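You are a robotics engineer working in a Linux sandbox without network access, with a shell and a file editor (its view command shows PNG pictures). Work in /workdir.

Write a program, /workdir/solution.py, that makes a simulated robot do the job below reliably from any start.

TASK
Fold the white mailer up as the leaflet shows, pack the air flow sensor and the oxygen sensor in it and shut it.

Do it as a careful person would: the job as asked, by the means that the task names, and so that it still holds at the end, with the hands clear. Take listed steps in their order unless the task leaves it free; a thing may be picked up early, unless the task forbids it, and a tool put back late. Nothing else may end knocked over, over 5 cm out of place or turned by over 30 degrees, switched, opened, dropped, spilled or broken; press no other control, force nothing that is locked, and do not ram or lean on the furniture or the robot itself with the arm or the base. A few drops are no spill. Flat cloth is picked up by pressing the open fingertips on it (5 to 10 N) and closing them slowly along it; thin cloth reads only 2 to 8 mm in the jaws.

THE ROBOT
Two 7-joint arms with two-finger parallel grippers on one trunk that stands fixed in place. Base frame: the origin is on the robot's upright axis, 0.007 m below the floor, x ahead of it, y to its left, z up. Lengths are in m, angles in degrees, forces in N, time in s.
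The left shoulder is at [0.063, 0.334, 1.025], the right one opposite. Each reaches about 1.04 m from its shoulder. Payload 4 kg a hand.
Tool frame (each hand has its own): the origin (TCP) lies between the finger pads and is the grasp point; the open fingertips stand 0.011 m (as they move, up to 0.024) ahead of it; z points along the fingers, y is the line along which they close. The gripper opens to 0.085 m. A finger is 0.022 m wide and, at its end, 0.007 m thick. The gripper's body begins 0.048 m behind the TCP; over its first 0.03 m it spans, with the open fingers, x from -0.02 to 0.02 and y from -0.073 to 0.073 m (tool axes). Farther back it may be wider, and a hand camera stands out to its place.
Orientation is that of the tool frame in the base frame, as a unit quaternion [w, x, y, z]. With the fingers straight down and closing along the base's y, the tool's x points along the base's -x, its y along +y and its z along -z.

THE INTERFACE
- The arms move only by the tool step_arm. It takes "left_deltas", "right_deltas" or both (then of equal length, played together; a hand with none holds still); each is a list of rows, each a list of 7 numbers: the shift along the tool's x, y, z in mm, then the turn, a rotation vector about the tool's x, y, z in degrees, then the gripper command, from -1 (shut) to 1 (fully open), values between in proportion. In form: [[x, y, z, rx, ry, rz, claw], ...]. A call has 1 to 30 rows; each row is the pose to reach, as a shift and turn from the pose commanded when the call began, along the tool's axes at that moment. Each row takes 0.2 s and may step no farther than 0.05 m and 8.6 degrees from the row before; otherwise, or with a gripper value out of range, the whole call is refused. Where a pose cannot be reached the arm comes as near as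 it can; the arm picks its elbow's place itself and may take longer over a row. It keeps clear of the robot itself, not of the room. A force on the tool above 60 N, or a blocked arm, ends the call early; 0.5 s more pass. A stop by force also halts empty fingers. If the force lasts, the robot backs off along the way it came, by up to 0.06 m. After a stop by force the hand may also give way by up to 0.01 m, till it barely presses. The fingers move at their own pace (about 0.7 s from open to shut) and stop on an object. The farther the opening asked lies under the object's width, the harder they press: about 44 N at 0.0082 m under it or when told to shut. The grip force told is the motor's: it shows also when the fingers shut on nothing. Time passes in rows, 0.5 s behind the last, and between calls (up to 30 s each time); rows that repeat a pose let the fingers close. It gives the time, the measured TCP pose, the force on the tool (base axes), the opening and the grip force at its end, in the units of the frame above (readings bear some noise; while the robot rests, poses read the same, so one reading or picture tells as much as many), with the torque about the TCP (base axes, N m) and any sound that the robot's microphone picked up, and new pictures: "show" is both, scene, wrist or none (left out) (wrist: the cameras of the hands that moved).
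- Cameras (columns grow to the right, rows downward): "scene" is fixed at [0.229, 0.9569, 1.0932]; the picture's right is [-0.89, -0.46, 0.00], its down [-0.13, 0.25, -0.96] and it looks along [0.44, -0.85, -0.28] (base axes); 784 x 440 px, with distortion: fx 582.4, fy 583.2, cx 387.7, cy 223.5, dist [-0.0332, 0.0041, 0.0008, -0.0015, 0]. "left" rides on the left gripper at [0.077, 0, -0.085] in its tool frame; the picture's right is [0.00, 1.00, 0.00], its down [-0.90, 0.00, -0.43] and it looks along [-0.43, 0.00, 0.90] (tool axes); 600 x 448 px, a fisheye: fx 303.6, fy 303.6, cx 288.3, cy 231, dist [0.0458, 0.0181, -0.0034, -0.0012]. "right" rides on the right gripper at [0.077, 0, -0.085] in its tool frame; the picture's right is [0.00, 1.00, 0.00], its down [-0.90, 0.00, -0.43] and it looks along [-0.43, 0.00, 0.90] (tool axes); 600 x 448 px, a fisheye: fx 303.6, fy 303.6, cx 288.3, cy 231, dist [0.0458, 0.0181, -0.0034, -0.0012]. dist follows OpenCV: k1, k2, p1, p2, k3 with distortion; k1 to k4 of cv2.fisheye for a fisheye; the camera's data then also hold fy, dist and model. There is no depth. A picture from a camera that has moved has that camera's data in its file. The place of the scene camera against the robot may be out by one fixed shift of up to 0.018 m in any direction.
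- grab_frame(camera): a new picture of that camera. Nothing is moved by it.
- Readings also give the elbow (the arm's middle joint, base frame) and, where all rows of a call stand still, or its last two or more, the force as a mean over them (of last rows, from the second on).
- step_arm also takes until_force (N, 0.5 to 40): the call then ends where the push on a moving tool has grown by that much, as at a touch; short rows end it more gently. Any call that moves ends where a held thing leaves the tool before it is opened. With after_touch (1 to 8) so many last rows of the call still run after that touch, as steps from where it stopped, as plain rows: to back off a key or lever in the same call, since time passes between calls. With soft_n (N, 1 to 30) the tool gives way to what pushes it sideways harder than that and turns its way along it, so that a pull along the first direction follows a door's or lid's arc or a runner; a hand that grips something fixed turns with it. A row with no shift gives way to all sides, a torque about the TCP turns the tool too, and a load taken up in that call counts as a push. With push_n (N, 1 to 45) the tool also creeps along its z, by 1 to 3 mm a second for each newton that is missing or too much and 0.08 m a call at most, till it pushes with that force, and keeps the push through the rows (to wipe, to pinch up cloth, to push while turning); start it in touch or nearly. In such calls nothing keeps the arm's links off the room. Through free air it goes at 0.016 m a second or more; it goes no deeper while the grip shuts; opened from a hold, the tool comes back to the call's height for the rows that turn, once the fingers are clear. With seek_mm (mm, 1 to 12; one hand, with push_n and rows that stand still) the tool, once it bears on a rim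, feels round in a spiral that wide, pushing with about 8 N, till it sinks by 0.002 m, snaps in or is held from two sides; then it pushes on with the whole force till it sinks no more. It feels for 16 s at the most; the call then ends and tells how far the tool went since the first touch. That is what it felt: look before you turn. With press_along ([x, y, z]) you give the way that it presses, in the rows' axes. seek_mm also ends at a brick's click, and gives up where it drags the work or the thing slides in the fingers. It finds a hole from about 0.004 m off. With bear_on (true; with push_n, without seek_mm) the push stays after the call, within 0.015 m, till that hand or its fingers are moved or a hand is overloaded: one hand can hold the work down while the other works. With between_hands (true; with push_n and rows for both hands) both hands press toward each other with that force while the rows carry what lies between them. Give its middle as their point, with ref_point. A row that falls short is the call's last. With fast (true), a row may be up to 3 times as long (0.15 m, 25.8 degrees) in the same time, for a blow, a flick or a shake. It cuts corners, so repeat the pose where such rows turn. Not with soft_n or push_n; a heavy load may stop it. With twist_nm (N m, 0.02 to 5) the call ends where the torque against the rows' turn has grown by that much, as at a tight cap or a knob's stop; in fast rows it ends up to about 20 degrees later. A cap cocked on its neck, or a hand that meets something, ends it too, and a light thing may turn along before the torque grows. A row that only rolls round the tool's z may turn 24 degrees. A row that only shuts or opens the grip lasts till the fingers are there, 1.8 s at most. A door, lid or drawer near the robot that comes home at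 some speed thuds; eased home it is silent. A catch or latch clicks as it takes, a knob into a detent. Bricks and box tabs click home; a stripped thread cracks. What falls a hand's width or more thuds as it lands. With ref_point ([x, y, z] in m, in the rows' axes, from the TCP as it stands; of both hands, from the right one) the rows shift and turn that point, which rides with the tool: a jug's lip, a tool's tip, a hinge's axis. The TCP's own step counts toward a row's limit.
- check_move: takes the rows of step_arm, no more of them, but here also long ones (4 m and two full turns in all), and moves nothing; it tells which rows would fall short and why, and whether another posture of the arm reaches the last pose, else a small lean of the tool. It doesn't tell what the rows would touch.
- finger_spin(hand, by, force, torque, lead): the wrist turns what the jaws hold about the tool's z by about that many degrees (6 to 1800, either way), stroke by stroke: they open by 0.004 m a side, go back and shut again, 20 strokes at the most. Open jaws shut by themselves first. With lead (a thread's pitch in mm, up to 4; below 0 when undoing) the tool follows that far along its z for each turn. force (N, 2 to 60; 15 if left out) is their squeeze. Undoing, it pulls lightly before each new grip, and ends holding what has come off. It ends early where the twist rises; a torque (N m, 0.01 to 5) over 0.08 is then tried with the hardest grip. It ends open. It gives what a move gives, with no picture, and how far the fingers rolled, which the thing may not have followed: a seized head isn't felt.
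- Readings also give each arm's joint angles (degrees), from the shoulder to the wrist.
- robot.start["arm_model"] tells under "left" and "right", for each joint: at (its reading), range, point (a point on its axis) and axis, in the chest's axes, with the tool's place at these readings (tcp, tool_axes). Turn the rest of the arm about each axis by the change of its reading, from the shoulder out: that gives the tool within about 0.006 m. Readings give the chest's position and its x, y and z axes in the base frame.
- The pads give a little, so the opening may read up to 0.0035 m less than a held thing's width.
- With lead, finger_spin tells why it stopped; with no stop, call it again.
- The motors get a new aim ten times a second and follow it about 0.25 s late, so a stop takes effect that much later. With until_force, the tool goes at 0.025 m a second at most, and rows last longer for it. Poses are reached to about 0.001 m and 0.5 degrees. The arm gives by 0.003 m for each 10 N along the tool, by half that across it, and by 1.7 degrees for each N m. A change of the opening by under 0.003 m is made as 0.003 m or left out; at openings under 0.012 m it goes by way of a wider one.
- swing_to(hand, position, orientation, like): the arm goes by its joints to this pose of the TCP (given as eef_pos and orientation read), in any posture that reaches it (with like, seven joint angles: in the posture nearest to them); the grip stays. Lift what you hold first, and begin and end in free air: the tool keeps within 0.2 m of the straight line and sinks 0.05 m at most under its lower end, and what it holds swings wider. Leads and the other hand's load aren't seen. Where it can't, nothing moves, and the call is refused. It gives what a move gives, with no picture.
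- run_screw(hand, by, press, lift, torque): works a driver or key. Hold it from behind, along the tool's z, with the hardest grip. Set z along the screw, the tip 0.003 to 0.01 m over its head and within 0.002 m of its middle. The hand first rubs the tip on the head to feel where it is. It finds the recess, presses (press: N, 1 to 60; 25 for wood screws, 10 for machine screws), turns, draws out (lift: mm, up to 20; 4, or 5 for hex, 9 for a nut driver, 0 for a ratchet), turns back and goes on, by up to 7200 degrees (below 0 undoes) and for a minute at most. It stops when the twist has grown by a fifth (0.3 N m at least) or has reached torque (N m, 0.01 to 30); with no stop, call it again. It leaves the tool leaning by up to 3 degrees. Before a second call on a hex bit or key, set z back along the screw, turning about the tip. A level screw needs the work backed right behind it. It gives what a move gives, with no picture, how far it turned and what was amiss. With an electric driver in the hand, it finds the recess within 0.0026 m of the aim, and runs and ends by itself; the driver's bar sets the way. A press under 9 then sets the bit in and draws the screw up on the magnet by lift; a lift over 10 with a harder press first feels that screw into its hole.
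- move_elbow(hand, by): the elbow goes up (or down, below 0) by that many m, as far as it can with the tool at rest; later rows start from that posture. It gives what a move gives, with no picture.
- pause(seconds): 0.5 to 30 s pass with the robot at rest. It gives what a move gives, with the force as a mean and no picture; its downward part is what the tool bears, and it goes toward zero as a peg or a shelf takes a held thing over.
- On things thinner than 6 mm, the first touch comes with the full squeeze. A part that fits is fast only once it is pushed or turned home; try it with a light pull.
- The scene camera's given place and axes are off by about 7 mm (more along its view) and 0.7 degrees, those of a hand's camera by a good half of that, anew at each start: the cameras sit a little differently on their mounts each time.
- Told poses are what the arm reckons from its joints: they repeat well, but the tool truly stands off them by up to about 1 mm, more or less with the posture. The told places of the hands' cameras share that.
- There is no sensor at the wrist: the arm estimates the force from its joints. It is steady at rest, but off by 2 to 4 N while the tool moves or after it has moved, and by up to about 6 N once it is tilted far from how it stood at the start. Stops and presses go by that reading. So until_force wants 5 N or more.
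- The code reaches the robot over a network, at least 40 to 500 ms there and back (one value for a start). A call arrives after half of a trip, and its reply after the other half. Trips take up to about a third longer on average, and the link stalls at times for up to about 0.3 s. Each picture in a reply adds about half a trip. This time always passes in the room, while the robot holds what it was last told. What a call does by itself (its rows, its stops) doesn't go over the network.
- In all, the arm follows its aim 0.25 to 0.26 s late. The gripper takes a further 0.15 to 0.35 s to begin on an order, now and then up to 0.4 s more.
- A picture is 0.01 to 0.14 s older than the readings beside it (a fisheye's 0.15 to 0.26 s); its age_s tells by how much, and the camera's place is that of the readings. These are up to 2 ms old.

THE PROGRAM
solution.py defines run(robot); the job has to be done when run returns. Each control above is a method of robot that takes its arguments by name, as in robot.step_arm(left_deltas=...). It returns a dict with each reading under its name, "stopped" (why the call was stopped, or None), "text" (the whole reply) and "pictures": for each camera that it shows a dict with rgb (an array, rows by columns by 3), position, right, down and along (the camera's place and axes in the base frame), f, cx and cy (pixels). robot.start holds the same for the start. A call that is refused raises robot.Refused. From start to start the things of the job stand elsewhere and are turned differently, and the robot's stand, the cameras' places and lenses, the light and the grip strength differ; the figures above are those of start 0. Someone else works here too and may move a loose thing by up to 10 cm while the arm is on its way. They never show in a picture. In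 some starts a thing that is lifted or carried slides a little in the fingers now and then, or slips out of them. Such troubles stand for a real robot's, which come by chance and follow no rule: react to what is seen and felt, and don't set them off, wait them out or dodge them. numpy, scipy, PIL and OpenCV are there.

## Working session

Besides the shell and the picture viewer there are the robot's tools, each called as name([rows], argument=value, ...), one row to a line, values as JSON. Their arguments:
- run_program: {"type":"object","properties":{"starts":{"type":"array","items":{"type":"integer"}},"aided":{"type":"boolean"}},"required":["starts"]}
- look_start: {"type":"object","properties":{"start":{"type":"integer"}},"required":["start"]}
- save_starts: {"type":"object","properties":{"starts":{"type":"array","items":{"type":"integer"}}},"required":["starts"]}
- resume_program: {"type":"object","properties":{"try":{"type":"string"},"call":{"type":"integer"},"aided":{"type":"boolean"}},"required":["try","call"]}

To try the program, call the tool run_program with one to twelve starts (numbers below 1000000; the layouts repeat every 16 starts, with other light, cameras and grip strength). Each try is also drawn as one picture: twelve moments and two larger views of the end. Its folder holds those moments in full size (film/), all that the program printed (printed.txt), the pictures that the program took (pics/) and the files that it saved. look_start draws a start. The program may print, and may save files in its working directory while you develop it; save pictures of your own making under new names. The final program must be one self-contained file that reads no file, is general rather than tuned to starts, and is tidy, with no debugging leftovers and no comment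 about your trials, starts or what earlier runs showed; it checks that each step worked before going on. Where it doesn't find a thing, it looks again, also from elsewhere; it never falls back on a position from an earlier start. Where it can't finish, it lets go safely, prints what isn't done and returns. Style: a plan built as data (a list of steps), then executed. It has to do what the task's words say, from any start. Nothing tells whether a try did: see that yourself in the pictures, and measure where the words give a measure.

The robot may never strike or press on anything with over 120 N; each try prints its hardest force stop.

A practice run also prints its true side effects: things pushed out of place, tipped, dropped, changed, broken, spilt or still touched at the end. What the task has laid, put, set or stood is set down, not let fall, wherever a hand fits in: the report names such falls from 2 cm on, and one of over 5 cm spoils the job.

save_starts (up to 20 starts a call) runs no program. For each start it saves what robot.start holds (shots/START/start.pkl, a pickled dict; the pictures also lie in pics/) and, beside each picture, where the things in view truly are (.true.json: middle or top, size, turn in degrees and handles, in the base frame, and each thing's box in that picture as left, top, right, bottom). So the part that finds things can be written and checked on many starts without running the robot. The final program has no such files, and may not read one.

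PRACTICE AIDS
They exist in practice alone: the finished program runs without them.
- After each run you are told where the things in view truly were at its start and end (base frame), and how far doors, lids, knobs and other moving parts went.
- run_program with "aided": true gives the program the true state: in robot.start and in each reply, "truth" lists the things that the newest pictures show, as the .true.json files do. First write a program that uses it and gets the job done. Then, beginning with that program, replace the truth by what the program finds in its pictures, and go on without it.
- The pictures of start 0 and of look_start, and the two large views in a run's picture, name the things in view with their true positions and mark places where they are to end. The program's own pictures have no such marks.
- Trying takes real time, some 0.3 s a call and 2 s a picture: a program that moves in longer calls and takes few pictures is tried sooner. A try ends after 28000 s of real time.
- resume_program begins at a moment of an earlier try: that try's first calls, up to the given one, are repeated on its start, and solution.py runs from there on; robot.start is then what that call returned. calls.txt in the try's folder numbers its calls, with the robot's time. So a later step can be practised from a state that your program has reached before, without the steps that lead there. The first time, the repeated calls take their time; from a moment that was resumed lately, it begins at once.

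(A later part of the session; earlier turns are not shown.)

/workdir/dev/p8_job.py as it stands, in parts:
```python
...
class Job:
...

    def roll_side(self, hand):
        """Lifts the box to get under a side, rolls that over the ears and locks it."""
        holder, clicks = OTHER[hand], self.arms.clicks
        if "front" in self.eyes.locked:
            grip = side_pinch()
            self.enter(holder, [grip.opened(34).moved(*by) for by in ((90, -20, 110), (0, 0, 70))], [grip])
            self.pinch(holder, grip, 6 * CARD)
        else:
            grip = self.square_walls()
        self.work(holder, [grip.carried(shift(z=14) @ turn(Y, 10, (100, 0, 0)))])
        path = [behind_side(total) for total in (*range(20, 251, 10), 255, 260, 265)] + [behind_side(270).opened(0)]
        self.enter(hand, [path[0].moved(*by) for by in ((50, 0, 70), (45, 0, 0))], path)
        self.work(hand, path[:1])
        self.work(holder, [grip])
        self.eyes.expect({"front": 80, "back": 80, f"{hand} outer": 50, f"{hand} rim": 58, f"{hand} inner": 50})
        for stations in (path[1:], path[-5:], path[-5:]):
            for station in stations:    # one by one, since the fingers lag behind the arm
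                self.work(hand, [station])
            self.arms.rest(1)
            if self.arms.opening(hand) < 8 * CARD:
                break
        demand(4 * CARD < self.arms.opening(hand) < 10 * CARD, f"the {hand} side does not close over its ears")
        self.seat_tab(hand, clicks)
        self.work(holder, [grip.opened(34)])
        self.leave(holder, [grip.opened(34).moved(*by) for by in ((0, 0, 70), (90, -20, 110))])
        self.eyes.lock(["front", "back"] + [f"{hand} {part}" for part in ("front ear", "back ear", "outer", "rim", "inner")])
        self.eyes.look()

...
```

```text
start 19: the program ran to its end; ended at 1028 s after 441 calls; force stops 0; side effects: none; picture: runs/044_start19/film.png
truly, at the start (base frame, m): white mailer middle [0.634, -0.245, 0.746], turned 151.0 degrees; air flow sensor middle [0.749, -0.493, 0.753], turned 176.0 degrees; white mailer inside top [0.632, -0.249, 0.747], turned 151.0 degrees; oxygen sensor middle [0.716, 0.068, 0.755], turned -27.0 degrees; white mailer right lid wing middle [0.475, -0.34, 0.746], turned to 0.0 degrees (shut 90.0, open 0.0); white mailer tuck flap middle [0.52, -0.45, 0.746], turned to -0.0 degrees (shut 90.0, open 0.0); white mailer lid middle [0.556, -0.385, 0.746], turned to -0.0 degrees (shut 90.0, open 0.0); white mailer right back ear middle [0.506, -0.265, 0.746], turned to 0.0 degrees (shut 90.0, open 0.0); white mailer right front ear middle [0.582, -0.126, 0.746], turned to -0.0 degrees (shut 90.0, open 0.0); white mailer back wall middle [0.594, -0.316, 0.746], turned to -0.0 degrees (shut 90.0, open 0.0); white mailer right inner wall middle [0.479, -0.16, 0.746], turned to -0.0 degrees (shut 90.0, open 0.0); white mailer left lid wing middle [0.637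, -0.43, 0.746], turned to 0.0 degrees (shut 90.0, open 0.0); white mailer right wall top middle [0.507, -0.175, 0.746], turned to -0.0 degrees (shut 90.0, open 0.0); white mailer right outer wall middle [0.535, -0.191, 0.746], turned to -0.0 degrees (shut 90.0, open 0.0); white mailer front wall middle [0.672, -0.175, 0.746], turned to 0.0 degrees (shut 90.0, open 0.0); white mailer left back ear middle [0.685, -0.364, 0.746], turned to 0.0 degrees (shut 90.0, open 0.0)
truly, at the end (base frame, m): white mailer right wall top middle [0.558, -0.081, 0.803], turned to 92.7 degrees (shut 90.0, open 0.0); white mailer left wall top middle [0.555, 0.08, 0.803], turned to 93.2 degrees (shut 90.0, open 0.0); white mailer right outer wall middle [0.558, -0.084, 0.775], turned to 89.5 degrees (shut 90.0, open 0.0); white mailer left outer wall middle [0.555, 0.083, 0.775], turned to 89.5 degrees (shut 90.0, open 0.0); white mailer right inner wall middle [0.558, -0.077, 0.775], turned to 86.5 degrees (shut 90.0, open 0.0); white mailer left inner wall middle [0.555, 0.076, 0.775], turned to 86.1 degrees (shut 90.0, open 0.0); white mailer right lid wing middle [0.559, -0.07, 0.78], turned to 95.0 degrees (shut 90.0, open 0.0); white mailer left lid wing middle [0.556, 0.07, 0.78], turned to 95.4 degrees (shut 90.0, open 0.0); white mailer lid middle [0.557, 0.0, 0.801], turned to 91.4 degrees (shut 90.0, open 0.0); white mailer back wall middle [0.607, 0.001, 0.775], turned to 91.2 degrees (shut 90.0, open 0.0); white mailer front wall middle [0.504, -0.001, 0.774], turned to 89.2 degrees (shut 90.0, open 0.0); leaflet middle [0.999, -0.15, 0.877], turned -98.0 degrees
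truly, parts that move: white mailer right lid wing turns from 90 (shut) to 0 (open) degrees: 0 at the start, -1.1 to 166.8 on the way, 95 at the end; white mailer tuck flap turns from 90 (shut) to 0 (open) degrees: -0 at the start, -0 to 114.5 on the way, 88.1 at the end; white mailer lid turns from 90 (shut) to 0 (open) degrees: -0 at the start, -1.2 to 91.4 on the way, 91.4 at the end; white mailer right back ear turns from 90 (shut) to 0 (open) degrees: 0 at the start, -1.3 to 147.1 on the way, 89.5 at the end; white mailer right front ear turns from 90 (shut) to 0 (open) degrees: -0 at the start, -3.6 to 143.9 on the way, 89.4 at the end; white mailer back wall turns from 90 (shut) to 0 (open) degrees: -0 at the start, -0 to 91.2 on the way, 91.2 at the end; white mailer right inner wall turns from 90 (shut) to 0 (open) degrees: -0 at the start, -0 to 104.9 on the way, 86.5 at the end; white mailer left lid wing turns from 90 (shut) to 0 (open) degrees: 0 at the start, 0 to 163.1 on the way, 95.4 at the end
Trouble in the step 'fold the front wall': the front wall does not stay up
Trouble in the step 'fold the front wall': the front wall does not stay up

start 20: the program ran to its end; ended at 174 s after 79 calls; force stops 0; side effects: none; picture: runs/044_start20/film.png
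truly, at the start (base frame, m): white mailer middle [0.642, 0.197, 0.744], turned -96.0 degrees; air flow sensor middle [0.855, -0.153, 0.752], turned 172.0 degrees; white mailer inside top [0.646, 0.197, 0.746], turned -96.0 degrees; oxygen sensor middle [0.742, 0.478, 0.754], turned 96.0 degrees; white mailer left inner wall middle [0.659, 0.373, 0.744], turned to -0.0 degrees (shut 90.0, open 0.0); white mailer left front ear middle [0.573, 0.307, 0.744], turned to -0.0 degrees (shut 90.0, open 0.0); white mailer left wall top middle [0.656, 0.341, 0.744], turned to -0.0 degrees (shut 90.0, open 0.0); white mailer left outer wall middle [0.653, 0.309, 0.744], turned to -0.0 degrees (shut 90.0, open 0.0); white mailer left back ear middle [0.731, 0.291, 0.744], turned to 0.0 degrees (shut 90.0, open 0.0); white mailer front wall middle [0.562, 0.205, 0.744], turned to 0.0 degrees (shut 90.0, open 0.0); white mailer left lid wing middle [0.81, 0.274, 0.744], turned to 0.0 degrees (shut 90.0, open 0.0); white mailer back wall middle [0.722, 0.189, 0.744], turned to -0.0 degrees (shut 90.0, open 0.0)
truly, at the end (base frame, m): white mailer middle [0.643, 0.197, 0.745], turned -96.0 degrees; air flow sensor middle [0.855, -0.153, 0.752], turned 172.0 degrees; white mailer inside top [0.647, 0.197, 0.746], turned -96.0 degrees; oxygen sensor middle [0.679, 0.509, 0.754], turned 97.0 degrees; white mailer right lid wing middle [0.793, 0.089, 0.745], turned to 0.0 degrees (shut 90.0, open 0.0); white mailer right back ear middle [0.711, 0.087, 0.745], turned to 0.0 degrees (shut 90.0, open 0.0); white mailer right inner wall middle [0.626, 0.021, 0.745], turned to -0.0 degrees (shut 90.0, open 0.0); white mailer right wall top middle [0.629, 0.053, 0.745], turned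 to -0.0 degrees (shut 90.0, open 0.0); white mailer left front ear middle [0.574, 0.306, 0.745], turned to 0.0 degrees (shut 90.0, open 0.0); white mailer left outer wall middle [0.654, 0.309, 0.745], turned to 0.0 degrees (shut 90.0, open 0.0); white mailer front wall middle [0.563, 0.205, 0.745], turned to 0.0 degrees (shut 90.0, open 0.0); white mailer left wall top middle [0.657, 0.341, 0.745], turned to -0.0 degrees (shut 90.0, open 0.0); white mailer right outer wall middle [0.632, 0.085, 0.745], turned to 0.0 degrees (shut 90.0, open 0.0); white mailer left inner wall middle [0.66, 0.372, 0.745], turned to -0.0 degrees (shut 90.0, open 0.0); white mailer tuck flap middle [0.876, 0.174, 0.745], turned to -0.0 degrees (shut 90.0, open 0.0); white mailer lid middle [0.801, 0.181, 0.745], turned to 0.0 degrees (shut 90.0, open 0.0)
truly, parts that move: white mailer left inner wall turns from 90 (shut) to 0 (open) degrees: -0 at the start, -0 to -0 on the way, -0 at the end; white mailer left front ear turns from 90 (shut) to 0 (open) degrees: -0 at the start, -0 to -0 on the way, 0 at the end; white mailer left wall top turns from 90 (shut) to 0 (open) degrees: -0 at the start, -0 to -0 on the way, -0 at the end; white mailer left outer wall turns from 90 (shut) to 0 (open) degrees: -0 at the start, -0 to -0 on the way, 0 at the end; white mailer left back ear turns from 90 (shut) to 0 (open) degrees: 0 at the start, 0 to 0 on the way, 0 at the end; white mailer front wall turns from 90 (shut) to 0 (open) degrees: 0 at the start, 0 to 0 on the way, 0 at the end; white mailer left lid wing turns from 90 (shut) to 0 (open) degrees: 0 at the start, 0 to 0 on the way, 0 at the end; white mailer back wall turns from 90 (shut) to 0 (open) degrees: -0 at the start, -0 to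 -0 on the way, -0 at the end
Trouble in the step 'move the air flow sensor out of the way': the fingers landed on the air flow sensor
Trouble in the step 'move the air flow sensor out of the way': the fingers landed on the air flow sensor
Trouble in the step 'move the air flow sensor out of the way': the fingers landed on the air flow sensor
Trouble in the step 'move the air flow sensor out of the way': the fingers landed on the air flow sensor

start 21: the program ran to its end; ended at 920 s after 394 calls; force stops 0; side effects: none; picture: runs/044_start21/film.png
truly, at the start (base frame, m): white mailer middle [0.534, -0.099, 0.751], turned -41.0 degrees; air flow sensor middle [0.585, -0.397, 0.759], turned -116.0 degrees; white mailer inside top [0.537, -0.096, 0.752], turned -41.0 degrees; oxygen sensor middle [0.795, 0.18, 0.76], turned 176.0 degrees; white mailer right front ear middle [0.56, -0.226, 0.751], turned to -0.0 degrees (shut 90.0, open 0.0); white mailer front wall middle [0.482, -0.16, 0.751], turned to 0.0 degrees (shut 90.0, open 0.0); white mailer right wall top middle [0.644, -0.194, 0.751], turned to -0.0 degrees (shut 90.0, open 0.0); white mailer right inner wall middle [0.668, -0.214, 0.751], turned to -0.0 degrees (shut 90.0, open 0.0); white mailer right outer wall middle [0.62, -0.173, 0.751], turned to -0.0 degrees (shut 90.0, open 0.0); white mailer left front ear middle [0.405, -0.093, 0.751], turned to -0.0 degrees (shut 90.0, open 0.0); white mailer right back ear middle [0.664, -0.106, 0.751], turned to 0.0 degrees (shut 90.0, open 0.0); white mailer back wall middle [0.587, -0.038, 0.751], turned to -0.0 degrees (shut 90.0, open 0.0); white mailer left outer wall middle [0.449, -0.026, 0.751], turned to -0.0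 degrees (shut 90.0, open 0.0); white mailer left wall top middle [0.425, -0.005, 0.751], turned to -0.0 degrees (shut 90.0, open 0.0); white mailer right lid wing middle [0.709, -0.039, 0.751], turned to 0.0 degrees (shut 90.0, open 0.0)
truly, at the end (base frame, m): white mailer left wall top middle [0.556, 0.078, 0.809], turned to 91.7 degrees (shut 90.0, open 0.0); white mailer right wall top middle [0.558, -0.083, 0.809], turned to 91.5 degrees (shut 90.0, open 0.0); white mailer left outer wall middle [0.556, 0.081, 0.78], turned to 89.5 degrees (shut 90.0, open 0.0); white mailer right outer wall middle [0.558, -0.086, 0.78], turned to 89.5 degrees (shut 90.0, open 0.0); white mailer left inner wall middle [0.556, 0.074, 0.781], turned to 87.6 degrees (shut 90.0, open 0.0); white mailer left lid wing middle [0.557, 0.067, 0.787], turned to 97.5 degrees (shut 90.0, open 0.0); white mailer right inner wall middle [0.558, -0.079, 0.781], turned to 87.8 degrees (shut 90.0, open 0.0); white mailer right lid wing middle [0.559, -0.072, 0.787], turned to 96.4 degrees (shut 90.0, open 0.0); white mailer lid middle [0.558, -0.002, 0.808], turned to 90.6 degrees (shut 90.0, open 0.0); white mailer front wall middle [0.505, -0.003, 0.78], turned to 89.4 degrees (shut 90.0, open 0.0); white mailer back wall middle [0.608, -0.002, 0.78], turned to 90.9 degrees (shut 90.0, open 0.0); leaflet middle [0.964, -0.092, 0.882], turned -91.0 degrees
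truly, parts that move: white mailer right front ear turns from 90 (shut) to 0 (open) degrees: -0 at the start, -0.9 to 145.1 on the way, 89.4 at the end; white mailer front wall turns from 90 (shut) to 0 (open) degrees: 0 at the start, 0 to 134.7 on the way, 89.4 at the end; white mailer right wall top turns from 90 (shut) to 0 (open) degrees: -0 at the start, -0.2 to 99.1 on the way, 91.5 at the end; white mailer right inner wall turns from 90 (shut) to 0 (open) degrees: -0 at the start, -0 to 106.4 on the way, 87.8 at the end; white mailer right outer wall turns from 90 (shut) to 0 (open) degrees: -0 at the start, -0 to 90.4 on the way, 89.5 at the end; white mailer left front ear turns from 90 (shut) to 0 (open) degrees: -0 at the start, -0.9 to 148.5 on the way, 89.4 at the end; white mailer right back ear turns from 90 (shut) to 0 (open) degrees: 0 at the start, -1.4 to 141.9 on the way, 89.4 at the end; white mailer back wall turns from 90 (shut) to 0 (open) degrees: -0 at the start, -0 to 91 on the way, 90.9 at the end
Trouble in the step 'pack the oxygen sensor': the oxygen sensor slipped out of the fingers

start 22: the program ran to its end; ended at 883 s after 427 calls; force stops 0; side effects: none; picture: runs/044_start22/film.png
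truly, at the start (base frame, m): white mailer middle [0.588, -0.051, 0.747], turned -108.0 degrees; air flow sensor middle [0.634, -0.397, 0.754], turned -173.0 degrees; white mailer inside top [0.592, -0.052, 0.748], turned -108.0 degrees; oxygen sensor middle [0.715, 0.13, 0.756], turned -38.0 degrees; white mailer right inner wall middle [0.534, -0.219, 0.747], turned to -0.0 degrees (shut 90.0, open 0.0); white mailer right wall top middle [0.544, -0.189, 0.747], turned to -0.0 degrees (shut 90.0, open 0.0); white mailer right outer wall middle [0.554, -0.158, 0.747], turned to -0.0 degrees (shut 90.0, open 0.0); white mailer right front ear middle [0.481, -0.124, 0.747], turned to -0.0 degrees (shut 90.0, open 0.0); white mailer right back ear middle [0.632, -0.173, 0.747], turned to 0.0 degrees (shut 90.0, open 0.0); white mailer front wall middle [0.512, -0.026, 0.747], turned to 0.0 degrees (shut 90.0, open 0.0); white mailer right lid wing middle [0.712, -0.188, 0.747], turned to 0.0 degrees (shut 90.0, open 0.0)
truly, at the end (base frame, m): white mailer right wall top middle [0.547, -0.08, 0.805], turned to 90.1 degrees (shut 90.0, open 0.0); white mailer left wall top middle [0.547, 0.08, 0.805], turned to 86.2 degrees (shut 90.0, open 0.0); white mailer right outer wall middle [0.547, -0.083, 0.776], turned to 89.5 degrees (shut 90.0, open 0.0); white mailer left outer wall middle [0.547, 0.084, 0.776], turned to 89.5 degrees (shut 90.0, open 0.0); white mailer right inner wall middle [0.547, -0.076, 0.777], turned to 89.2 degrees (shut 90.0, open 0.0); white mailer left inner wall middle [0.547, 0.076, 0.777], turned to 93.1 degrees (shut 90.0, open 0.0); white mailer right lid wing middle [0.548, -0.07, 0.782], turned to 96.2 degrees (shut 90.0, open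 0.0); white mailer lid middle [0.548, 0.0, 0.803], turned to 91.5 degrees (shut 90.0, open 0.0); white mailer back wall middle [0.598, 0.0, 0.776], turned to 91.0 degrees (shut 90.0, open 0.0); white mailer front wall middle [0.495, 0.0, 0.775], turned to 89.5 degrees (shut 90.0, open 0.0)
truly, parts that move: white mailer right inner wall turns from 90 (shut) to 0 (open) degrees: -0 at the start, -0 to 109.1 on the way, 89.2 at the end; white mailer right wall top turns from 90 (shut) to 0 (open) degrees: -0 at the start, -0.2 to 99.6 on the way, 90.1 at the end; white mailer right outer wall turns from 90 (shut) to 0 (open) degrees: -0 at the start, -0 to 90.4 on the way, 89.5 at the end; white mailer right front ear turns from 90 (shut) to 0 (open) degrees: -0 at the start, -0.7 to 146.2 on the way, 89.4 at the end; white mailer right back ear turns from 90 (shut) to 0 (open) degrees: 0 at the start, -1.4 to 141.5 on the way, 89.4 at the end; white mailer front wall turns from 90 (shut) to 0 (open) degrees: 0 at the start, 0 to 134.6 on the way, 89.5 at the end; white mailer right lid wing turns from 90 (shut) to 0 (open) degrees: 0 at the start, -1.1 to 162.5 on the way, 96.2 at the end; white mailer left inner wall turns from 90 (shut) to 0 (open) degrees: -0 at the start, -0 to 108.7 on the way, 93.1 at the end
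Trouble in the step 'raise the lid off the bench': the lid does not stay up
Trouble in the step 'pack the air flow sensor': the air flow sensor slipped out of the fingers

start 23: the program ran to its end; ended at 801 s after 402 calls; force stops 0; side effects: none; picture: runs/044_start23/film.png
truly, at the start (base frame, m): white mailer middle [0.6, -0.201, 0.75], turned -45.0 degrees; air flow sensor middle [0.639, -0.451, 0.757], turned -138.0 degrees; white mailer inside top [0.603, -0.198, 0.751], turned -45.0 degrees; oxygen sensor middle [0.522, 0.092, 0.759], turned -165.0 degrees; white mailer front wall middle [0.544, -0.258, 0.75], turned to 0.0 degrees (shut 90.0, open 0.0); white mailer right front ear middle [0.617, -0.329, 0.75], turned to -0.0 degrees (shut 90.0, open 0.0); white mailer left front ear middle [0.472, -0.185, 0.75], turned to -0.0 degrees (shut 90.0, open 0.0); white mailer right outer wall middle [0.68, -0.28, 0.75], turned to -0.0 degrees (shut 90.0, open 0.0); white mailer right wall top middle [0.703, -0.303, 0.75], turned to -0.0 degrees (shut 90.0, open 0.0); white mailer left outer wall middle [0.52, -0.122, 0.75], turned to -0.0 degrees (shut 90.0, open 0.0)
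truly, at the end (base frame, m): white mailer right wall top middle [0.553, -0.084, 0.808], turned to 91.3 degrees (shut 90.0, open 0.0); white mailer left wall top middle [0.553, 0.076, 0.808], turned to 92.5 degrees (shut 90.0, open 0.0); white mailer right outer wall middle [0.553, -0.088, 0.779], turned to 89.5 degrees (shut 90.0, open 0.0); white mailer left outer wall middle [0.553, 0.079, 0.779], turned to 89.5 degrees (shut 90.0, open 0.0); white mailer right inner wall middle [0.553, -0.081, 0.779], turned to 88.0 degrees (shut 90.0, open 0.0); white mailer right lid wing middle [0.554, -0.074, 0.784], turned to 96.9 degrees (shut 90.0, open 0.0); white mailer left inner wall middle [0.553, 0.072, 0.779], turned to 86.8 degrees (shut 90.0, open 0.0); white mailer left lid wing middle [0.554, 0.065, 0.784], turned to 96.4 degrees (shut 90.0, open 0.0); white mailer lid middle [0.553, -0.004, 0.805], turned to 91.4 degrees (shut 90.0, open 0.0); white mailer back wall middle [0.604, -0.004, 0.779], turned to 91.2 degrees (shut 90.0, open 0.0); white mailer front wall middle [0.501, -0.004, 0.778], turned to 89.2 degrees (shut 90.0, open 0.0); leaflet middle [0.944, -0.119, 0.881], turned -93.0 degrees
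truly, parts that move: white mailer front wall turns from 90 (shut) to 0 (open) degrees: 0 at the start, 0 to 135 on the way, 89.2 at the end; white mailer right front ear turns from 90 (shut) to 0 (open) degrees: -0 at the start, -1.3 to 146.5 on the way, 89.4 at the end; white mailer left front ear turns from 90 (shut) to 0 (open) degrees: -0 at the start, -1.4 to 149.7 on the way, 89.4 at the end; white mailer right outer wall turns from 90 (shut) to 0 (open) degrees: -0 at the start, -0 to 90.4 on the way, 89.5 at the end; white mailer right wall top turns from 90 (shut) to 0 (open) degrees: -0 at the start, -0.2 to 99.1 on the way, 91.3 at the end; white mailer left outer wall turns from 90 (shut) to 0 (open) degrees: -0 at the start, -0 to 90.4 on the way, 89.5 at the end; white mailer right inner wall turns from 90 (shut) to 0 (open) degrees: -0 at the start, -0 to 108.5 on the way, 88 at the end; white mailer right back ear turns from 90 (shut) to 0 (open) degrees: 0 at the start, -1.4 to 142.6 on the way, 89.5 at the end
Trouble in the step 'pack the air flow sensor': the air flow sensor slipped out of the fingers

start 24: the program ran to its end; ended at 681 s after 374 calls; force stops 0; side effects: return box right front ear is still touched; return box left front ear is still touched; return box right back ear is still touched; picture: runs/044_start24/film.png
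truly, at the start (base frame, m): white mailer middle [0.555, 0.162, 0.736], turned -109.0 degrees; air flow sensor middle [0.601, -0.17, 0.744], turned -92.0 degrees; white mailer inside top [0.559, 0.16, 0.738], turned -109.0 degrees; oxygen sensor middle [0.673, 0.427, 0.746], turned -34.0 degrees; white mailer right inner wall middle [0.498, -0.005, 0.736], turned to -0.0 degrees (shut 90.0, open 0.0); white mailer left front ear middle [0.514, 0.284, 0.736], turned to -0.0 degrees (shut 90.0, open 0.0); white mailer right wall top middle [0.508, 0.025, 0.736], turned to -0.0 degrees (shut 90.0, open 0.0); white mailer left inner wall middle [0.613, 0.328, 0.736], turned to -0.0 degrees (shut 90.0, open 0.0); white mailer left wall top middle [0.603, 0.299, 0.736], turned to -0.0 degrees (shut 90.0, open 0.0); white mailer right back ear middle [0.597, 0.039, 0.736], turned to 0.0 degrees (shut 90.0, open 0.0); white mailer right outer wall middle [0.519, 0.055, 0.736], turned to -0.0 degrees (shut 90.0, open 0.0); white mailer left outer wall middle [0.592, 0.268, 0.736], turned to -0.0 degrees (shut 90.0, open 0.0); white mailer right lid wing middle [0.676, 0.021, 0.736], turned to 0.0 degrees (shut 90.0, open 0.0); white mailer right front ear middle [0.447, 0.091, 0.736], turned to -0.0 degrees (shut 90.0, open 0.0); white mailer front wall middle [0.48, 0.188, 0.736], turned to 0.0 degrees (shut 90.0, open 0.0); white mailer left back ear middle [0.664, 0.233, 0.736], turned to 0.0 degrees (shut 90.0, open 0.0)
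truly, at the end (base frame, m): white mailer middle [0.55, 0.0, 0.737], turned -90.0 degrees; air flow sensor middle [0.677, -0.333, 0.744], turned -95.0 degrees; white mailer inside top [0.554, 0.0, 0.739], turned -90.0 degrees; oxygen sensor middle [0.673, 0.427, 0.746], turned -34.0 degrees; white mailer left front ear middle [0.521, 0.079, 0.764], turned to 92.1 degrees (shut 90.0, open 0.0); white mailer right front ear middle [0.521, -0.08, 0.766], turned to 89.3 degrees (shut 90.0, open 0.0); white mailer right back ear middle [0.579, -0.08, 0.766], turned to 89.1 degrees (shut 90.0, open 0.0); white mailer left back ear middle [0.579, 0.079, 0.764], turned to 92.2 degrees (shut 90.0, open 0.0); white mailer left inner wall middle [0.55, 0.11, 0.741], turned to 71.3 degrees (shut 90.0, open 0.0); white mailer left outer wall middle [0.55, 0.112, 0.736], turned to 0.7 degrees (shut 90.0, open 0.0); white mailer right outer wall middle [0.55, -0.113, 0.739], turned to 0.9 degrees (shut 90.0, open 0.0); white mailer left wall top middle [0.55, 0.14, 0.74], turned to 111.7 degrees (shut 90.0, open 0.0); white mailer right wall top middle [0.55, -0.145, 0.74], turned to 0.5 degrees (shut 90.0, open 0.0); white mailer front wall middle [0.498, 0.0, 0.766], turned to 90.1 degrees (shut 90.0, open 0.0); white mailer right lid wing middle [0.603, -0.092, 0.847], turned to -1.0 degrees (shut 90.0, open 0.0); white mailer back wall middle [0.602, 0.0, 0.766], turned to 88.9 degrees (shut 90.0, open 0.0)
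truly, parts that move: white mailer right inner wall turns from 90 (shut) to 0 (open) degrees: -0 at the start, -0 to 0.3 on the way, 0.3 at the end; white mailer left front ear turns from 90 (shut) to 0 (open) degrees: -0 at the start, -2.4 to 146.3 on the way, 92.1 at the end; white mailer right wall top turns from 90 (shut) to 0 (open) degrees: -0 at the start, -0.2 to 0.5 on the way, 0.5 at the end; white mailer left inner wall turns from 90 (shut) to 0 (open) degrees: -0 at the start, -0 to 71.3 on the way, 71.3 at the end; white mailer left wall top turns from 90 (shut) to 0 (open) degrees: -0 at the start, -0.3 to 157.7 on the way, 111.7 at the end; white mailer right back ear turns from 90 (shut) to 0 (open) degrees: 0 at the start, -0.9 to 137.1 on the way, 89.1 at the end; white mailer right outer wall turns from 90 (shut) to 0 (open) degrees: -0 at the start, -0.1 to 1.7 on the way, 0.9 at the end; white mailer left outer wall turns from 90 (shut) to 0 (open) degrees: -0 at the start, -0 to 17.2 on the way, 0.7 at the end
Trouble in the step 'roll the left side over its ears': the left side does not close over its ears
Trouble in the step 'roll the left side over its ears': the left side does not close over its ears
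Trouble in the step 'roll the left side over its ears': the left side does not close over its ears
Trouble in the step 'roll the left side over its ears': the left side does not close over its ears

start 25: the program ran to its end; ended at 936 s after 423 calls; force stops 0; side effects: none; picture: runs/044_start25/film.png
truly, at the start (base frame, m): white mailer middle [0.604, -0.086, 0.744], turned -96.0 degrees; air flow sensor middle [0.765, -0.347, 0.752], turned -22.0 degrees; white mailer inside top [0.608, -0.087, 0.746], turned -96.0 degrees; oxygen sensor middle [0.649, 0.308, 0.754], turned 1.0 degrees; white mailer left front ear middle [0.536, 0.024, 0.744], turned to -0.0 degrees (shut 90.0, open 0.0); white mailer left inner wall middle [0.622, 0.089, 0.744], turned to -0.0 degrees (shut 90.0, open 0.0); white mailer left wall top middle [0.619, 0.058, 0.744], turned to -0.0 degrees (shut 90.0, open 0.0); white mailer left outer wall middle [0.616, 0.026, 0.744], turned to -0.0 degrees (shut 90.0, open 0.0); white mailer front wall middle [0.524, -0.078, 0.744], turned to 0.0 degrees (shut 90.0, open 0.0); white mailer left back ear middle [0.693, 0.007, 0.744], turned to 0.0 degrees (shut 90.0, open 0.0)
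truly, at the end (base frame, m): white mailer right wall top middle [0.556, -0.082, 0.803], turned to 87.5 degrees (shut 90.0, open 0.0); white mailer left wall top middle [0.557, 0.079, 0.803], turned to 84.3 degrees (shut 90.0, open 0.0); white mailer right outer wall middle [0.556, -0.085, 0.774], turned to 89.5 degrees (shut 90.0, open 0.0); white mailer left outer wall middle [0.557, 0.082, 0.774], turned to 89.5 degrees (shut 90.0, open 0.0); white mailer left inner wall middle [0.557, 0.075, 0.775], turned to 95.0 degrees (shut 90.0, open 0.0); white mailer right inner wall middle [0.556, -0.078, 0.775], turned to 91.8 degrees (shut 90.0, open 0.0); white mailer right lid wing middle [0.557, -0.071, 0.78], turned to 96.5 degrees (shut 90.0, open 0.0); white mailer lid middle [0.557, -0.002, 0.801], turned to 90.7 degrees (shut 90.0, open 0.0); white mailer back wall middle [0.608, -0.002, 0.774], turned to 91.0 degrees (shut 90.0, open 0.0); white mailer front wall middle [0.505, -0.001, 0.773], turned to 89.4 degrees (shut 90.0, open 0.0); leaflet middle [0.95, 0.1, 0.876], turned -81.0 degrees
truly, parts that move: white mailer left front ear turns from 90 (shut) to 0 (open) degrees: -0 at the start, -2.2 to 146.9 on the way, 89.4 at the end; white mailer left inner wall turns from 90 (shut) to 0 (open) degrees: -0 at the start, -0 to 110.6 on the way, 95 at the end; white mailer left wall top turns from 90 (shut) to 0 (open) degrees: -0 at the start, -0.3 to 99.4 on the way, 84.3 at the end; white mailer left outer wall turns from 90 (shut) to 0 (open) degrees: -0 at the start, -0.5 to 90.4 on the way, 89.5 at the end; white mailer front wall turns from 90 (shut) to 0 (open) degrees: 0 at the start, 0 to 135.2 on the way, 89.4 at the end; white mailer left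 back ear turns from 90 (shut) to 0 (open) degrees: 0 at the start, -1.4 to 148.8 on the way, 89.4 at the end; white mailer right inner wall turns from 90 (shut) to 0 (open) degrees: -0 at the start, -0 to 109.1 on the way, 91.8 at the end; white mailer right wall top turns from 90 (shut) to 0 (open) degrees: -0 at the start, -0.2 to 99.5 on the way, 87.5 at the end
Trouble in the step 'pack the oxygen sensor': the fingers missed the oxygen sensor

start 26: the program ran to its end; ended at 838 s after 417 calls; force stops 0; side effects: none; picture: runs/044_start26/film.png
truly, at the start (base frame, m): white mailer middle [0.7, -0.111, 0.749], turned 112.0 degrees; air flow sensor middle [0.7, -0.383, 0.757], turned -119.0 degrees; white mailer inside top [0.696, -0.112, 0.75], turned 112.0 degrees; oxygen sensor middle [0.653, 0.222, 0.758], turned 70.0 degrees; white mailer left lid wing middle [0.588, -0.258, 0.749], turned to 0.0 degrees (shut 90.0, open 0.0); white mailer tuck flap middle [0.483, -0.2, 0.749], turned to -0.0 degrees (shut 90.0, open 0.0); white mailer lid middle [0.552, -0.172, 0.749], turned to -0.0 degrees (shut 90.0, open 0.0); white mailer right inner wall middle [0.633, 0.052, 0.749], turned to -0.0 degrees (shut 90.0, open 0.0); white mailer left back ear middle [0.666, -0.236, 0.749], turned to 0.0 degrees (shut 90.0, open 0.0); white mailer back wall middle [0.625, -0.142, 0.749], turned to -0.0 degrees (shut 90.0, open 0.0); white mailer right wall top middle [0.645, 0.023, 0.749], turned to -0.0 degrees (shut 90.0, open 0.0); white mailer right lid wing middle [0.517, -0.086, 0.749], turned to 0.0 degrees (shut 90.0, open 0.0); white mailer right outer wall middle [0.657, -0.007, 0.749], turned to -0.0 degrees (shut 90.0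, open 0.0); white mailer right back ear middle [0.588, -0.046, 0.749], turned to 0.0 degrees (shut 90.0, open 0.0); white mailer left outer wall middle [0.743, -0.215, 0.749], turned to -0.0 degrees (shut 90.0, open 0.0); white mailer left wall top middle [0.755, -0.245, 0.749], turned to -0.0 degrees (shut 90.0, open 0.0)
truly, at the end (base frame, m): white mailer right wall top middle [0.55, -0.078, 0.807], turned to 88.6 degrees (shut 90.0, open 0.0); white mailer left wall top middle [0.551, 0.082, 0.807], turned to 91.3 degrees (shut 90.0, open 0.0); white mailer right outer wall middle [0.55, -0.082, 0.778], turned to 89.5 degrees (shut 90.0, open 0.0); white mailer left outer wall middle [0.551, 0.085, 0.778], turned to 89.5 degrees (shut 90.0, open 0.0); white mailer right inner wall middle [0.55, -0.075, 0.779], turned to 90.7 degrees (shut 90.0, open 0.0); white mailer right lid wing middle [0.552, -0.067, 0.784], turned to 97.7 degrees (shut 90.0, open 0.0); white mailer left inner wall middle [0.551, 0.078, 0.778], turned to 88.0 degrees (shut 90.0, open 0.0); white mailer left lid wing middle [0.552, 0.071, 0.784], turned to 97.3 degrees (shut 90.0, open 0.0); white mailer lid middle [0.551, 0.002, 0.805], turned to 91.5 degrees (shut 90.0, open 0.0); white mailer back wall middle [0.602, 0.002, 0.778], turned to 91.1 degrees (shut 90.0, open 0.0); white mailer front wall middle [0.499, 0.002, 0.777], turned to 89.3 degrees (shut 90.0, open 0.0)
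truly, parts that move: white mailer left lid wing turns from 90 (shut) to 0 (open) degrees: 0 at the start, 0 to 163.9 on the way, 97.3 at the end; white mailer tuck flap turns from 90 (shut) to 0 (open) degrees: -0 at the start, -0 to 116 on the way, 88 at the end; white mailer lid turns from 90 (shut) to 0 (open) degrees: -0 at the start, -0.4 to 91.5 on the way, 91.5 at the end; white mailer right inner wall turns from 90 (shut) to 0 (open) degrees: -0 at the start, -0 to 106 on the way, 90.7 at the end; white mailer left back ear turns from 90 (shut) to 0 (open) degrees: 0 at the start, -1.2 to 146.5 on the way, 89.5 at the end; white mailer back wall turns from 90 (shut) to 0 (open) degrees: -0 at the start, -0 to 91.1 on the way, 91.1 at the end; white mailer right wall top turns from 90 (shut) to 0 (open) degrees: -0 at the start, -0.2 to 99.4 on the way, 88.6 at the end; white mailer right lid wing turns from 90 (shut) to 0 (open) degrees: 0 at the start, -1.2 to 164.8 on the way, 97.7 at the end

start 27: the program ran to its end; ended at 771 s after 399 calls; force stops 0; side effects: none; picture: runs/044_start27/film.png
truly, at the start (base frame, m): white mailer middle [0.566, 0.042, 0.743], turned 68.0 degrees; air flow sensor middle [0.637, -0.222, 0.75], turned 104.0 degrees; white mailer inside top [0.562, 0.044, 0.744], turned 68.0 degrees; oxygen sensor middle [0.592, 0.412, 0.752], turned -102.0 degrees; white mailer right inner wall middle [0.633, 0.205, 0.743], turned to -0.0 degrees (shut 90.0, open 0.0); white mailer right back ear middle [0.532, 0.167, 0.743], turned to 0.0 degrees (shut 90.0, open 0.0); white mailer right wall top middle [0.621, 0.176, 0.743], turned to -0.0 degrees (shut 90.0, open 0.0); white mailer right lid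 wing middle [0.454, 0.189, 0.743], turned to 0.0 degrees (shut 90.0, open 0.0); white mailer right outer wall middle [0.609, 0.146, 0.743], turned to -0.0 degrees (shut 90.0, open 0.0); white mailer left inner wall middle [0.498, -0.121, 0.743], turned to 0.0 degrees (shut 90.0, open 0.0); white mailer left wall top middle [0.51, -0.092, 0.743], turned to -0.0 degrees (shut 90.0, open 0.0); white mailer left back ear middle [0.454, -0.022, 0.743], turned to 0.0 degrees (shut 90.0, open 0.0); white mailer left outer wall middle [0.523, -0.062, 0.743], turned to -0.0 degrees (shut 90.0, open 0.0); white mailer right front ear middle [0.678, 0.106, 0.743], turned to -0.0 degrees (shut 90.0, open 0.0); white mailer back wall middle [0.491, 0.073, 0.743], turned to -0.0 degrees (shut 90.0, open 0.0); white mailer left lid wing middle [0.383, 0.017, 0.743], turned to 0.0 degrees (shut 90.0, open 0.0)
truly, at the end (base frame, m): white mailer right wall top middle [0.549, -0.08, 0.8], turned to 94.3 degrees (shut 90.0, open 0.0); white mailer left wall top middle [0.552, 0.08, 0.801], turned to 88.8 degrees (shut 90.0, open 0.0); white mailer right outer wall middle [0.549, -0.083, 0.772], turned to 89.5 degrees (shut 90.0, open 0.0); white mailer left outer wall middle [0.552, 0.084, 0.772], turned to 89.5 degrees (shut 90.0, open 0.0); white mailer left inner wall middle [0.551, 0.076, 0.773], turned to 90.5 degrees (shut 90.0, open 0.0); white mailer right inner wall middle [0.549, -0.076, 0.772], turned to 85.0 degrees (shut 90.0, open 0.0); white mailer right lid wing middle [0.551, -0.069, 0.777], turned to 97.1 degrees (shut 90.0, open 0.0); white mailer lid middle [0.551, 0.0, 0.798], turned to 91.5 degrees (shut 90.0, open 0.0); white mailer back wall middle [0.601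, -0.001, 0.772], turned to 91.1 degrees (shut 90.0, open 0.0); white mailer front wall middle [0.499, 0.001, 0.771], turned to 89.3 degrees (shut 90.0, open 0.0)
truly, parts that move: white mailer right inner wall turns from 90 (shut) to 0 (open) degrees: -0 at the start, -0 to 105.6 on the way, 85 at the end; white mailer right back ear turns from 90 (shut) to 0 (open) degrees: 0 at the start, -1.4 to 142.8 on the way, 89.5 at the end; white mailer right wall top turns from 90 (shut) to 0 (open) degrees: -0 at the start, -0.2 to 99.6 on the way, 94.3 at the end; white mailer right lid wing turns from 90 (shut) to 0 (open) degrees: 0 at the start, -1.3 to 164.3 on the way, 97.1 at the end; white mailer right outer wall turns from 90 (shut) to 0 (open) degrees: -0 at the start, -0 to 90.4 on the way, 89.5 at the end; white mailer left inner wall turns from 90 (shut) to 0 (open) degrees: 0 at the start, 0 to 108.2 on the way, 90.5 at the end; white mailer left wall top turns from 90 (shut) to 0 (open) degrees: -0 at the start, -0.3 to 99.5 on the way, 88.8 at the end; white mailer left back ear turns from 90 (shut) to 0 (open) degrees: 0 at the start, -1.6 to 148 on the way, 89.4 at the end
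```

```bash
cd /workdir; sed -n '/^STEP 5 /,$p' runs/044_start20/log.txt | cut -c1-200 | head -14; tail -22 runs/044_start20/joints.txt | cut -c1-150 | head -9; echo; sed -n '/^STEP 8 /,/^STEP 9/p' runs/044_start19/log.txt | cut -c1-200; grep calib runs/044_start19/log.txt | cut -c1-250; echo; sed -n '/^STEP 9 /,/^STEP 10/p' runs/044_start22/log.txt | cut -c1-200; echo;  sed -n '/^STEP 13 /,$p' runs/044_start24/log.txt | cut -c1-250 | head -12;  grep calib runs/044_start24/log.txt | cut -c1-250
```

```text
STEP 5 move the air flow sensor out of the way t=89.7
  sensors #6 oxy:0.44 air:0.77 air [ 853.5 -155. ] 172 err [1.2 2.2 1.5] 0
    step_arm 101.7 right hand out of reach, approached as far as the arm can: row 2 (row 2: joint 4 at its end (1 is at the shoulder); short by 0.017 m and 0.0 degrees)
  peek TROUBLE the fingers landed on the air flow sensor #7 t=103.1 L[-2.3  0.4 -1.5] R[-0.4 -0.8 -0.9] box [642.7 196.9 744.9] -95.6 t0 
    step_arm 106.0 right hand out of reach, approached as far as the arm can: row 1 (row 1: joint 4 at its end (1 is at the shoulder); short by 0.009 m and 1.0 degrees)
  look 415/419 #8 box [643.4 198.9 744. ] -95.5 err [ 0.7  2.  -0.8] 0.0 
  sensors #9 oxy:0.44 air:0.78 air [ 853.5 -155. ] 172 err [1.2 2.2 1.5] 0
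    step_arm 124.0 right hand out of reach, approached as far as the arm can: row 2 (row 2: joint 4 at its end (1 is at the shoulder); short by 0.017 m and 0.0 degrees)
  peek TROUBLE the fingers landed on the air flow sensor #10 t=125.4 L[-1.9 -0.3 -0.8] R[ 0.9 -1.8 -1. ] box [642.7 196.9 744.9] -95.6 t0 
  look 414/415 #11 box [643.4 198.7 744. ] -95.5 err [ 0.7  1.9 -0.8] 0.0 
  sensors #12 oxy:0.45 air:0.78 air [ 853.5 -155. ] 171 err [1.2 2.2 1.5] -1
    step_arm 147.3 right hand out of reach, approached as far as the arm can: row 2 (row 2: joint 4 at its end (1 is at the shoulder); short by 0.017 m and 0.0 degrees)
  peek TROUBLE the fingers landed on the air flow sensor #13 t=148.7 L[-1.4 -0.9 -0.6] R[ 1.  -2.1 -0.2] box [642.7 196.9 744.9] -95.6 t0 
  look 414/415 #14 box [643.5 198.8 744. ] -95.5 err [ 0.7  2.  -0.8] 0.0 
111.8 paus snap/rest/call
116.7 step park/pick/call R13 [12,64,-2,32,2,67,-21] w85 f[0,-2,0]
118.1 paus snap/rest/call
121.7 step park/pick/call R3 [11,82,0,2,0,79,-19] w56 f[1,0,-2]
124.0 step park/pick/call R2 [12,84,4,2,-4,78,-19] w56 f[1,-2,-1]
125.4 paus snap/rest/call
128.7 step back_out/call R5 [17,64,17,33,-17,67,-15] w85 f[1,-1,-1]
133.0 step back_out/leave/call R13 [-25,34,-21,68,-22,84,100] w0 f[3,0,-3]
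134.4 paus snap/rest/call

STEP 8 fold the front wall t=190.0
  peek bent #15 t=217.4 L[-2.6  2.7 38.6] R[ 2.7 -0.2  0.5] box [514.8 -13.5 745.9] -98.1 t0 eLF=1 Lo=1 Ro=1
  look 474/476 #16 box [514.5 -13.9 744.9] -98.2 err [-0.4 -0.3 -1.1] -0.1 
  peek TROUBLE the front wall does not stay up #17 t=240.4 L[-1.4  0.4 -1.5] R[3.1 1.8 0.6] box [514.9 -13.6 746. ] -98.1 t0 eLF=1 Lo=1 Ro=1
  look 475/476 #18 box [514.5 -13.9 744.9] -98.2 err [-0.4 -0.3 -1.1] -0.1 
  peek bent #18 t=271.9 L[-3.2  3.4 37.3] R[ 1.6 -0.2  0.8] box [515.3 -13.2 745.9] -97.9 t0 eLF=1 Lo=1 Ro=1
  look 471/476 #19 box [514.9 -13.4 744.9] -97.9 err [-0.2 -0.3 -1.1] -0.1 F=10?
  peek TROUBLE the front wall does not stay up #20 t=293.3 L[ 0.  0. -1.] R[2.  0.  1.7] box [515.1 -13.1 746. ] -97.8 t0 eLF=1 Lo=1 Ro=1
  look 474/476 #21 box [515.  -13.4 744.9] -97.9 err [-0.2 -0.3 -1.1] -0.1 
  peek bent #21 t=324.9 L[-1.4  1.1 35.7] R[-1.5 -0.4  0.8] box [515.3 -13.2 745.9] -97.9 t0 F=136 eLF=-4 eRF=-4
  look 551/583 #22 box [515.1 -13.3 744.9] -97.9 err [-0.3 -0.  -1.1] 0.1 F=81?
STEP 9 raise the lid off the bench t=344.1
  calib True [-0.2  0.1 -2.3][ 0.1  0.  -0.2] [-0.1 -0.8 -0.7][0.1 0.3 0.1] #3 box [ 632.8 -245.2  745.7] 150.9 err [-0.8 -0.1 -0.3] -0.1 
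  calib True [-0.3  0.7 -2.4][ 0.1  0.  -0.2] [-0.4 -0.9 -0.1][0.1 0.3 0.2] #3 box [ 633.1 -244.9  744.9] 150.9 
  calib True [ 1.4 -1.4 -2.2][ 0.  -0.1 -0.3] [-0.6 -2.4 -0.4][-0.2  0.3  0.2] #15 box [514.  -14.  744.9] -98.5 

STEP 9 raise the lid off the bench t=173.6
  look 227/230 #14 box [555.5   1.  746.4] -89.6 err [ 0.2  0.4 -0.7] -0.0 F=78
  peek bent #14 t=215.8 L[-2.3  1.  37.1] R[5.2 2.7 0. ] box [563.2   0.  746.9] -88.0 t0 F=76 eLF=-1 eRF=-1 eLB=1 Lt=1 Li=1
  look 569/575 #15 box [563.4   0.8 746.4] -88.1 err [ 0.3  0.8 -0.5] -0.0 F=76
  peek TROUBLE the lid does not stay up #16 t=232.2 L[-2.1 -0.8  0.9] R[ 3.2  2.5 -2.2] box [563.1  -0.  746.9] -88.0 t0 F=76 eLF=-1 eRF=-1 eLB=1 Lt=1 Li=1 wL=1
  look 569/574 #17 box [563.4   0.7 746.4] -88.1 err [ 0.3  0.7 -0.5] -0.0 F=76
  look 240/243 #18 box [555.3   0.1 746.4] -89.9 err [ 0.1  0.2 -0.5] -0.1 F=75
  peek bent #18 t=274.9 L[-0.1  1.2 37. ] R[ 6.7  0.7 -2.2] box [551.2  -0.7 746.8] -90.1 t0 F=79 B=80 eLF=-1 eRF=-1 eLB=1 Lo=1 Lt=1 lid=9 wR=-1 tuck=1
  look 541/552 #19 box [550.1   0.1 746.4] -90.2 err [ 0.4  0.5 -0.3] -0.0 F=78? B=41?
STEP 10 fold the back wall t=288.7

STEP 13 roll the left side over its ears t=342.4
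  peek drawn #21 t=351.8 L[ 1.8 -2.1  2.9] R[ 0.  -0.8  0.6] box [547.2   0.4 736. ] -89.6 t0 F=90 eLF=80 eRF=82 eLB=84 eRB=80 lid=1 wR=-1
  look 388/426 #22 box [548.1   1.5 735.9] -89.6 err [ 0.3  0.7 -0.2] 0.1 F=90 B=78 eLF=82(+2) eLB=84 eRF=90 eRB=90
  look 582/612 #23 box [547.7   1.5 735.9] -89.6 err [-0.1  0.5 -0. ] 0.0 F=80? B=78? eLF=81(+1) eLB=84 eRF=83(+2) eRB=82(+2)
  peek drawn #23 t=377.3 L[ 3.3 -1.5 10.1] R[-1.  -0.8 -0.5] box [547.7   0.8 736.2] -89.7 t0 F=89 B=90 eLF=74 eRF=82 eLB=84 eRB=81 Lo=1 lid=1 wR=-1
  look 366/409 #24 box [548.5   1.7 735.9] -89.8 err [ 0.1  0.7 -0.6] 0.1 F=89 B=90 eLF=77(+3) eLB=85(+1) eRF=90 eRB=90
  peek TROUBLE the left side does not close over its ears #25 t=429.4 L[-0.4 -3.   4. ] R[0.7 2.9 2.6] box [547.9   2.5 737. ] -88.8 t1 F=89 eLF=94 eRF=89 eLB=94 eRB=89 Lo=1 Lt=127 Li=50 Ro=1 wR=-1
  look 519/599 #26 box [548.4   0.9 735.9] -89.7 err [-0.2  0.3 -0.2] 0.0 F=80? B=78? eLF=85 eLB=84 Lo=3 Lt=89(-4) Li=53(+28) eRF=84(+2) eRB=83(+2)
  peek drawn #26 t=461.3 L[ 2.7 -2.5 10.2] R[-0.2  0.6  1.5] box [548.5   1.  736.7] -89.8 t0 F=89 B=88 eLF=84 eRF=82 eLB=89 eRB=81 Lo=1 Lt=94 Li=25 lid=1 wR=-1
  look 362/450 #27 box [549.5  -0.1 735.9] -89.9 err [ 0.6 -0.2 -1.1] -0.0 F=89 B=89 eLF=84 eLB=84(-1) Lt=75? Li=49? eRF=90 eRB=90 Rt=3(+3)
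  peek TROUBLE the left side does not close over its ears #28 t=512.6 L[-1.1 -3.  -0.2] R[0.4 1.7 1.6] box [548.2   1.8 737.5] -88.7 t1 F=89 B=88 eLF=93 eRF=89 eLB=93 eRB=89 Lo=1 Lt=116 Li=65 Ro=1 wR=-1
  look 479/567 #29 box [548.7  -0.1 735.9] -89.8 err [-0.6  0.6 -0.2] 0.1 F=80? B=78? eLF=87 eLB=84 Lo=95(+93) Lt=57(-36) Li=-10(-44) eRF=83(+2) eRB=83(+2) Rt=3(+2)
  calib True [3.6 0.6 2.9][-0.3 -0.   0.1] [ 3.6  1.5 -0.8][0.  0.1 0.1] #3 box [556.9 162.8 736.7] -109.1 err [1.4 1.  0.7] 0.0 
  calib True [4.3 0.6 3.4][-0.4 -0.1  0.1] [4.3 0.9 0. ][0.  0.1 0. ] #3 box [556.8 163.8 735.9] -109.1 
  calib True [ 5.7 -0.3  3.6][-0.3 -0.1  0.1] [ 2.6  1.8 -1. ][-0.1  0.   0.1] #11 box [476.1  20.5 735.9] -81.3 
```

```bash
cd /workdir; awk '$1>383 && $1<430' runs/044_start24/joints.txt | cut -d' ' -f1,3,4,6,7 | sed 's/roll_side//; s/\/call//' | paste - - - | cut -c1-200; echo; awk '$1>'$(grep 'STEP 13' runs/044_start16/log.txt | sed 's/.*t=//')'+16' runs/044_start16/joints.txt | head -36| cut -d' ' -f1,3,4,6,7 | sed 's/roll_side//; s/\/call//' | paste - - - | cut -c1-200; grep -n ' 39[0-9]\.[0-9] s' runs/044_start24/calls.txt | paste - - -; cat tmp/x1.py
```

```text
383.6 snap/rest	385.7 /work R2 w3 f[-1,0,0]	389.3 /enter L14 w0 f[0,-1,-1]
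390.6 /work L3 w0 f[2,1,-1]	391.7 /work R2 w3 f[0,0,2]	392.6 /work L1 w0 f[1,0,-4]
393.7 /work L2 w0 f[2,0,-3]	394.7 /work L2 w0 f[1,2,-4]	396.1 /work L1 w12 f[2,2,-1]
397.4 /work L1 w24 f[1,2,0]	398.8 /work L1 w36 f[1,1,-3]	400.2 /work L1 w48 f[2,1,0]
401.5 /work L1 w60 f[2,0,0]	402.9 /work L1 w72 f[0,1,2]	403.8 /work L1 w72 f[2,1,0]
405.4 /work L1 w72 f[2,1,0]	406.2 /work L1 w72 f[0,2,0]	407.2 /work L1 w72 f[2,2,-1]
408.9 /work L1 w72 f[1,-1,-1]	410.2 /work L1 w68 f[1,1,-1]	411.6 /work L1 w64 f[1,0,2]
412.9 /work L1 w60 f[-2,0,1]	414.4 /work L1 w57 f[0,-1,2]	415.7 /work L1 w54 f[0,1,1]
417.1 /work L1 w50 f[0,1,3]	418.4 /work L1 w44 f[-1,-1,4]	419.5 /work L2 w36 f[-1,0,4]
421.1 /work L2 w29 f[-1,1,3]	422.4 /work L1 w25 f[0,1,3]	423.9 /work L1 w19 f[1,1,6]
425.2 /work L1 w14 f[2,-3,6]	426.6 /work L1 w4 f[-1,-3,4]	428.2 /rest
429.4 snap/rest		

412.0 square_walls/leave L7 w85 f[2,0,-2]	413.2 snap/rest	418.2 square_walls/back_out R11 w40 f[-1,0,0]
422.5 back_out/leave R14 w85 f[-1,1,2]	423.8 snap/rest	430.1 square_walls/enter R17 w40 f[-1,-1,0]
432.7 square_walls/enter L6 w77 f[3,2,-1]	435.1 square_walls/work L8 w57 f[3,0,9]	438.0 pinch/work R6 w3 f[-1,-1,1]
440.2 square_walls/leave L7 w85 f[0,1,-1]	441.4 snap/rest	444.1 /work R2 w3 f[-1,1,-2]
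447.8 /enter L14 w0 f[0,0,0]	449.2 /work L3 w0 f[2,3,-1]	451.0 /work R2 w3 f[-1,-2,0]
452.0 /work L1 w0 f[1,1,-2]	453.1 /work L2 w0 f[1,2,-2]	454.2 /work L2 w0 f[2,1,-2]
456.4 /work L1 w12 f[1,2,-1]	457.9 /work L1 w24 f[1,2,0]	459.3 /work L1 w36 f[1,3,0]
460.7 /work L1 w48 f[1,2,0]	462.1 /work L1 w60 f[1,1,0]	464.3 /work L1 w72 f[1,2,1]
465.3 /work L1 w72 f[1,3,0]	466.2 /work L1 w72 f[0,3,0]	467.1 /work L1 w72 f[2,4,0]
468.1 /work L1 w72 f[0,2,0]	469.7 /work L1 w70 f[0,0,3]	471.1 /work L1 w67 f[1,1,2]
472.6 /work L1 w64 f[0,1,2]	474.0 /work L1 w61 f[1,1,2]	475.5 /work L1 w57 f[0,1,1]
476.9 /work L1 w54 f[2,1,2]	478.4 /work L1 w50 f[1,-1,3]	479.8 /work L1 w44 f[1,0,1]
189:189 390.6 s step_arm	190:190 391.7 s step_arm	191:191 392.6 s step_arm
192:192 393.7 s step_arm	193:193 394.7 s step_arm	194:194 396.1 s step_arm
195:195 397.4 s step_arm	196:196 398.8 s step_arm	
def run(robot):
    j = _S['job'] = Job(Spy(robot)); a = j.arms; aim = dict(a.aim)
    _load(j, pickle.loads(zlib.decompress(base64.b64decode(STATE)))); a.aim = aim; a.jaws = dict(left=0, right=42)
    h='right'
    for t in (240,250,255,260,265,270,0):
        st = behind_side(t) if t else behind_side(270).opened(0)
        s = a.move(h, j.place(h, st), show='wrist'); T = true_angles(a.reading); w = a.opening(h)
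        tips = apply((inv(true_box(a.reading)) @ a.pose(h)), [(0, k * w / 2, tip_reach(w)) for k in (1, -1)])[:, [0, 2]]
        log(t, round(st.opening), round(w,1), [round(T.get(k, -99)) for k in ('Ro', 'Rt', 'Ri')], tips.ravel(), a.force(h), a.force('left'), s)
```

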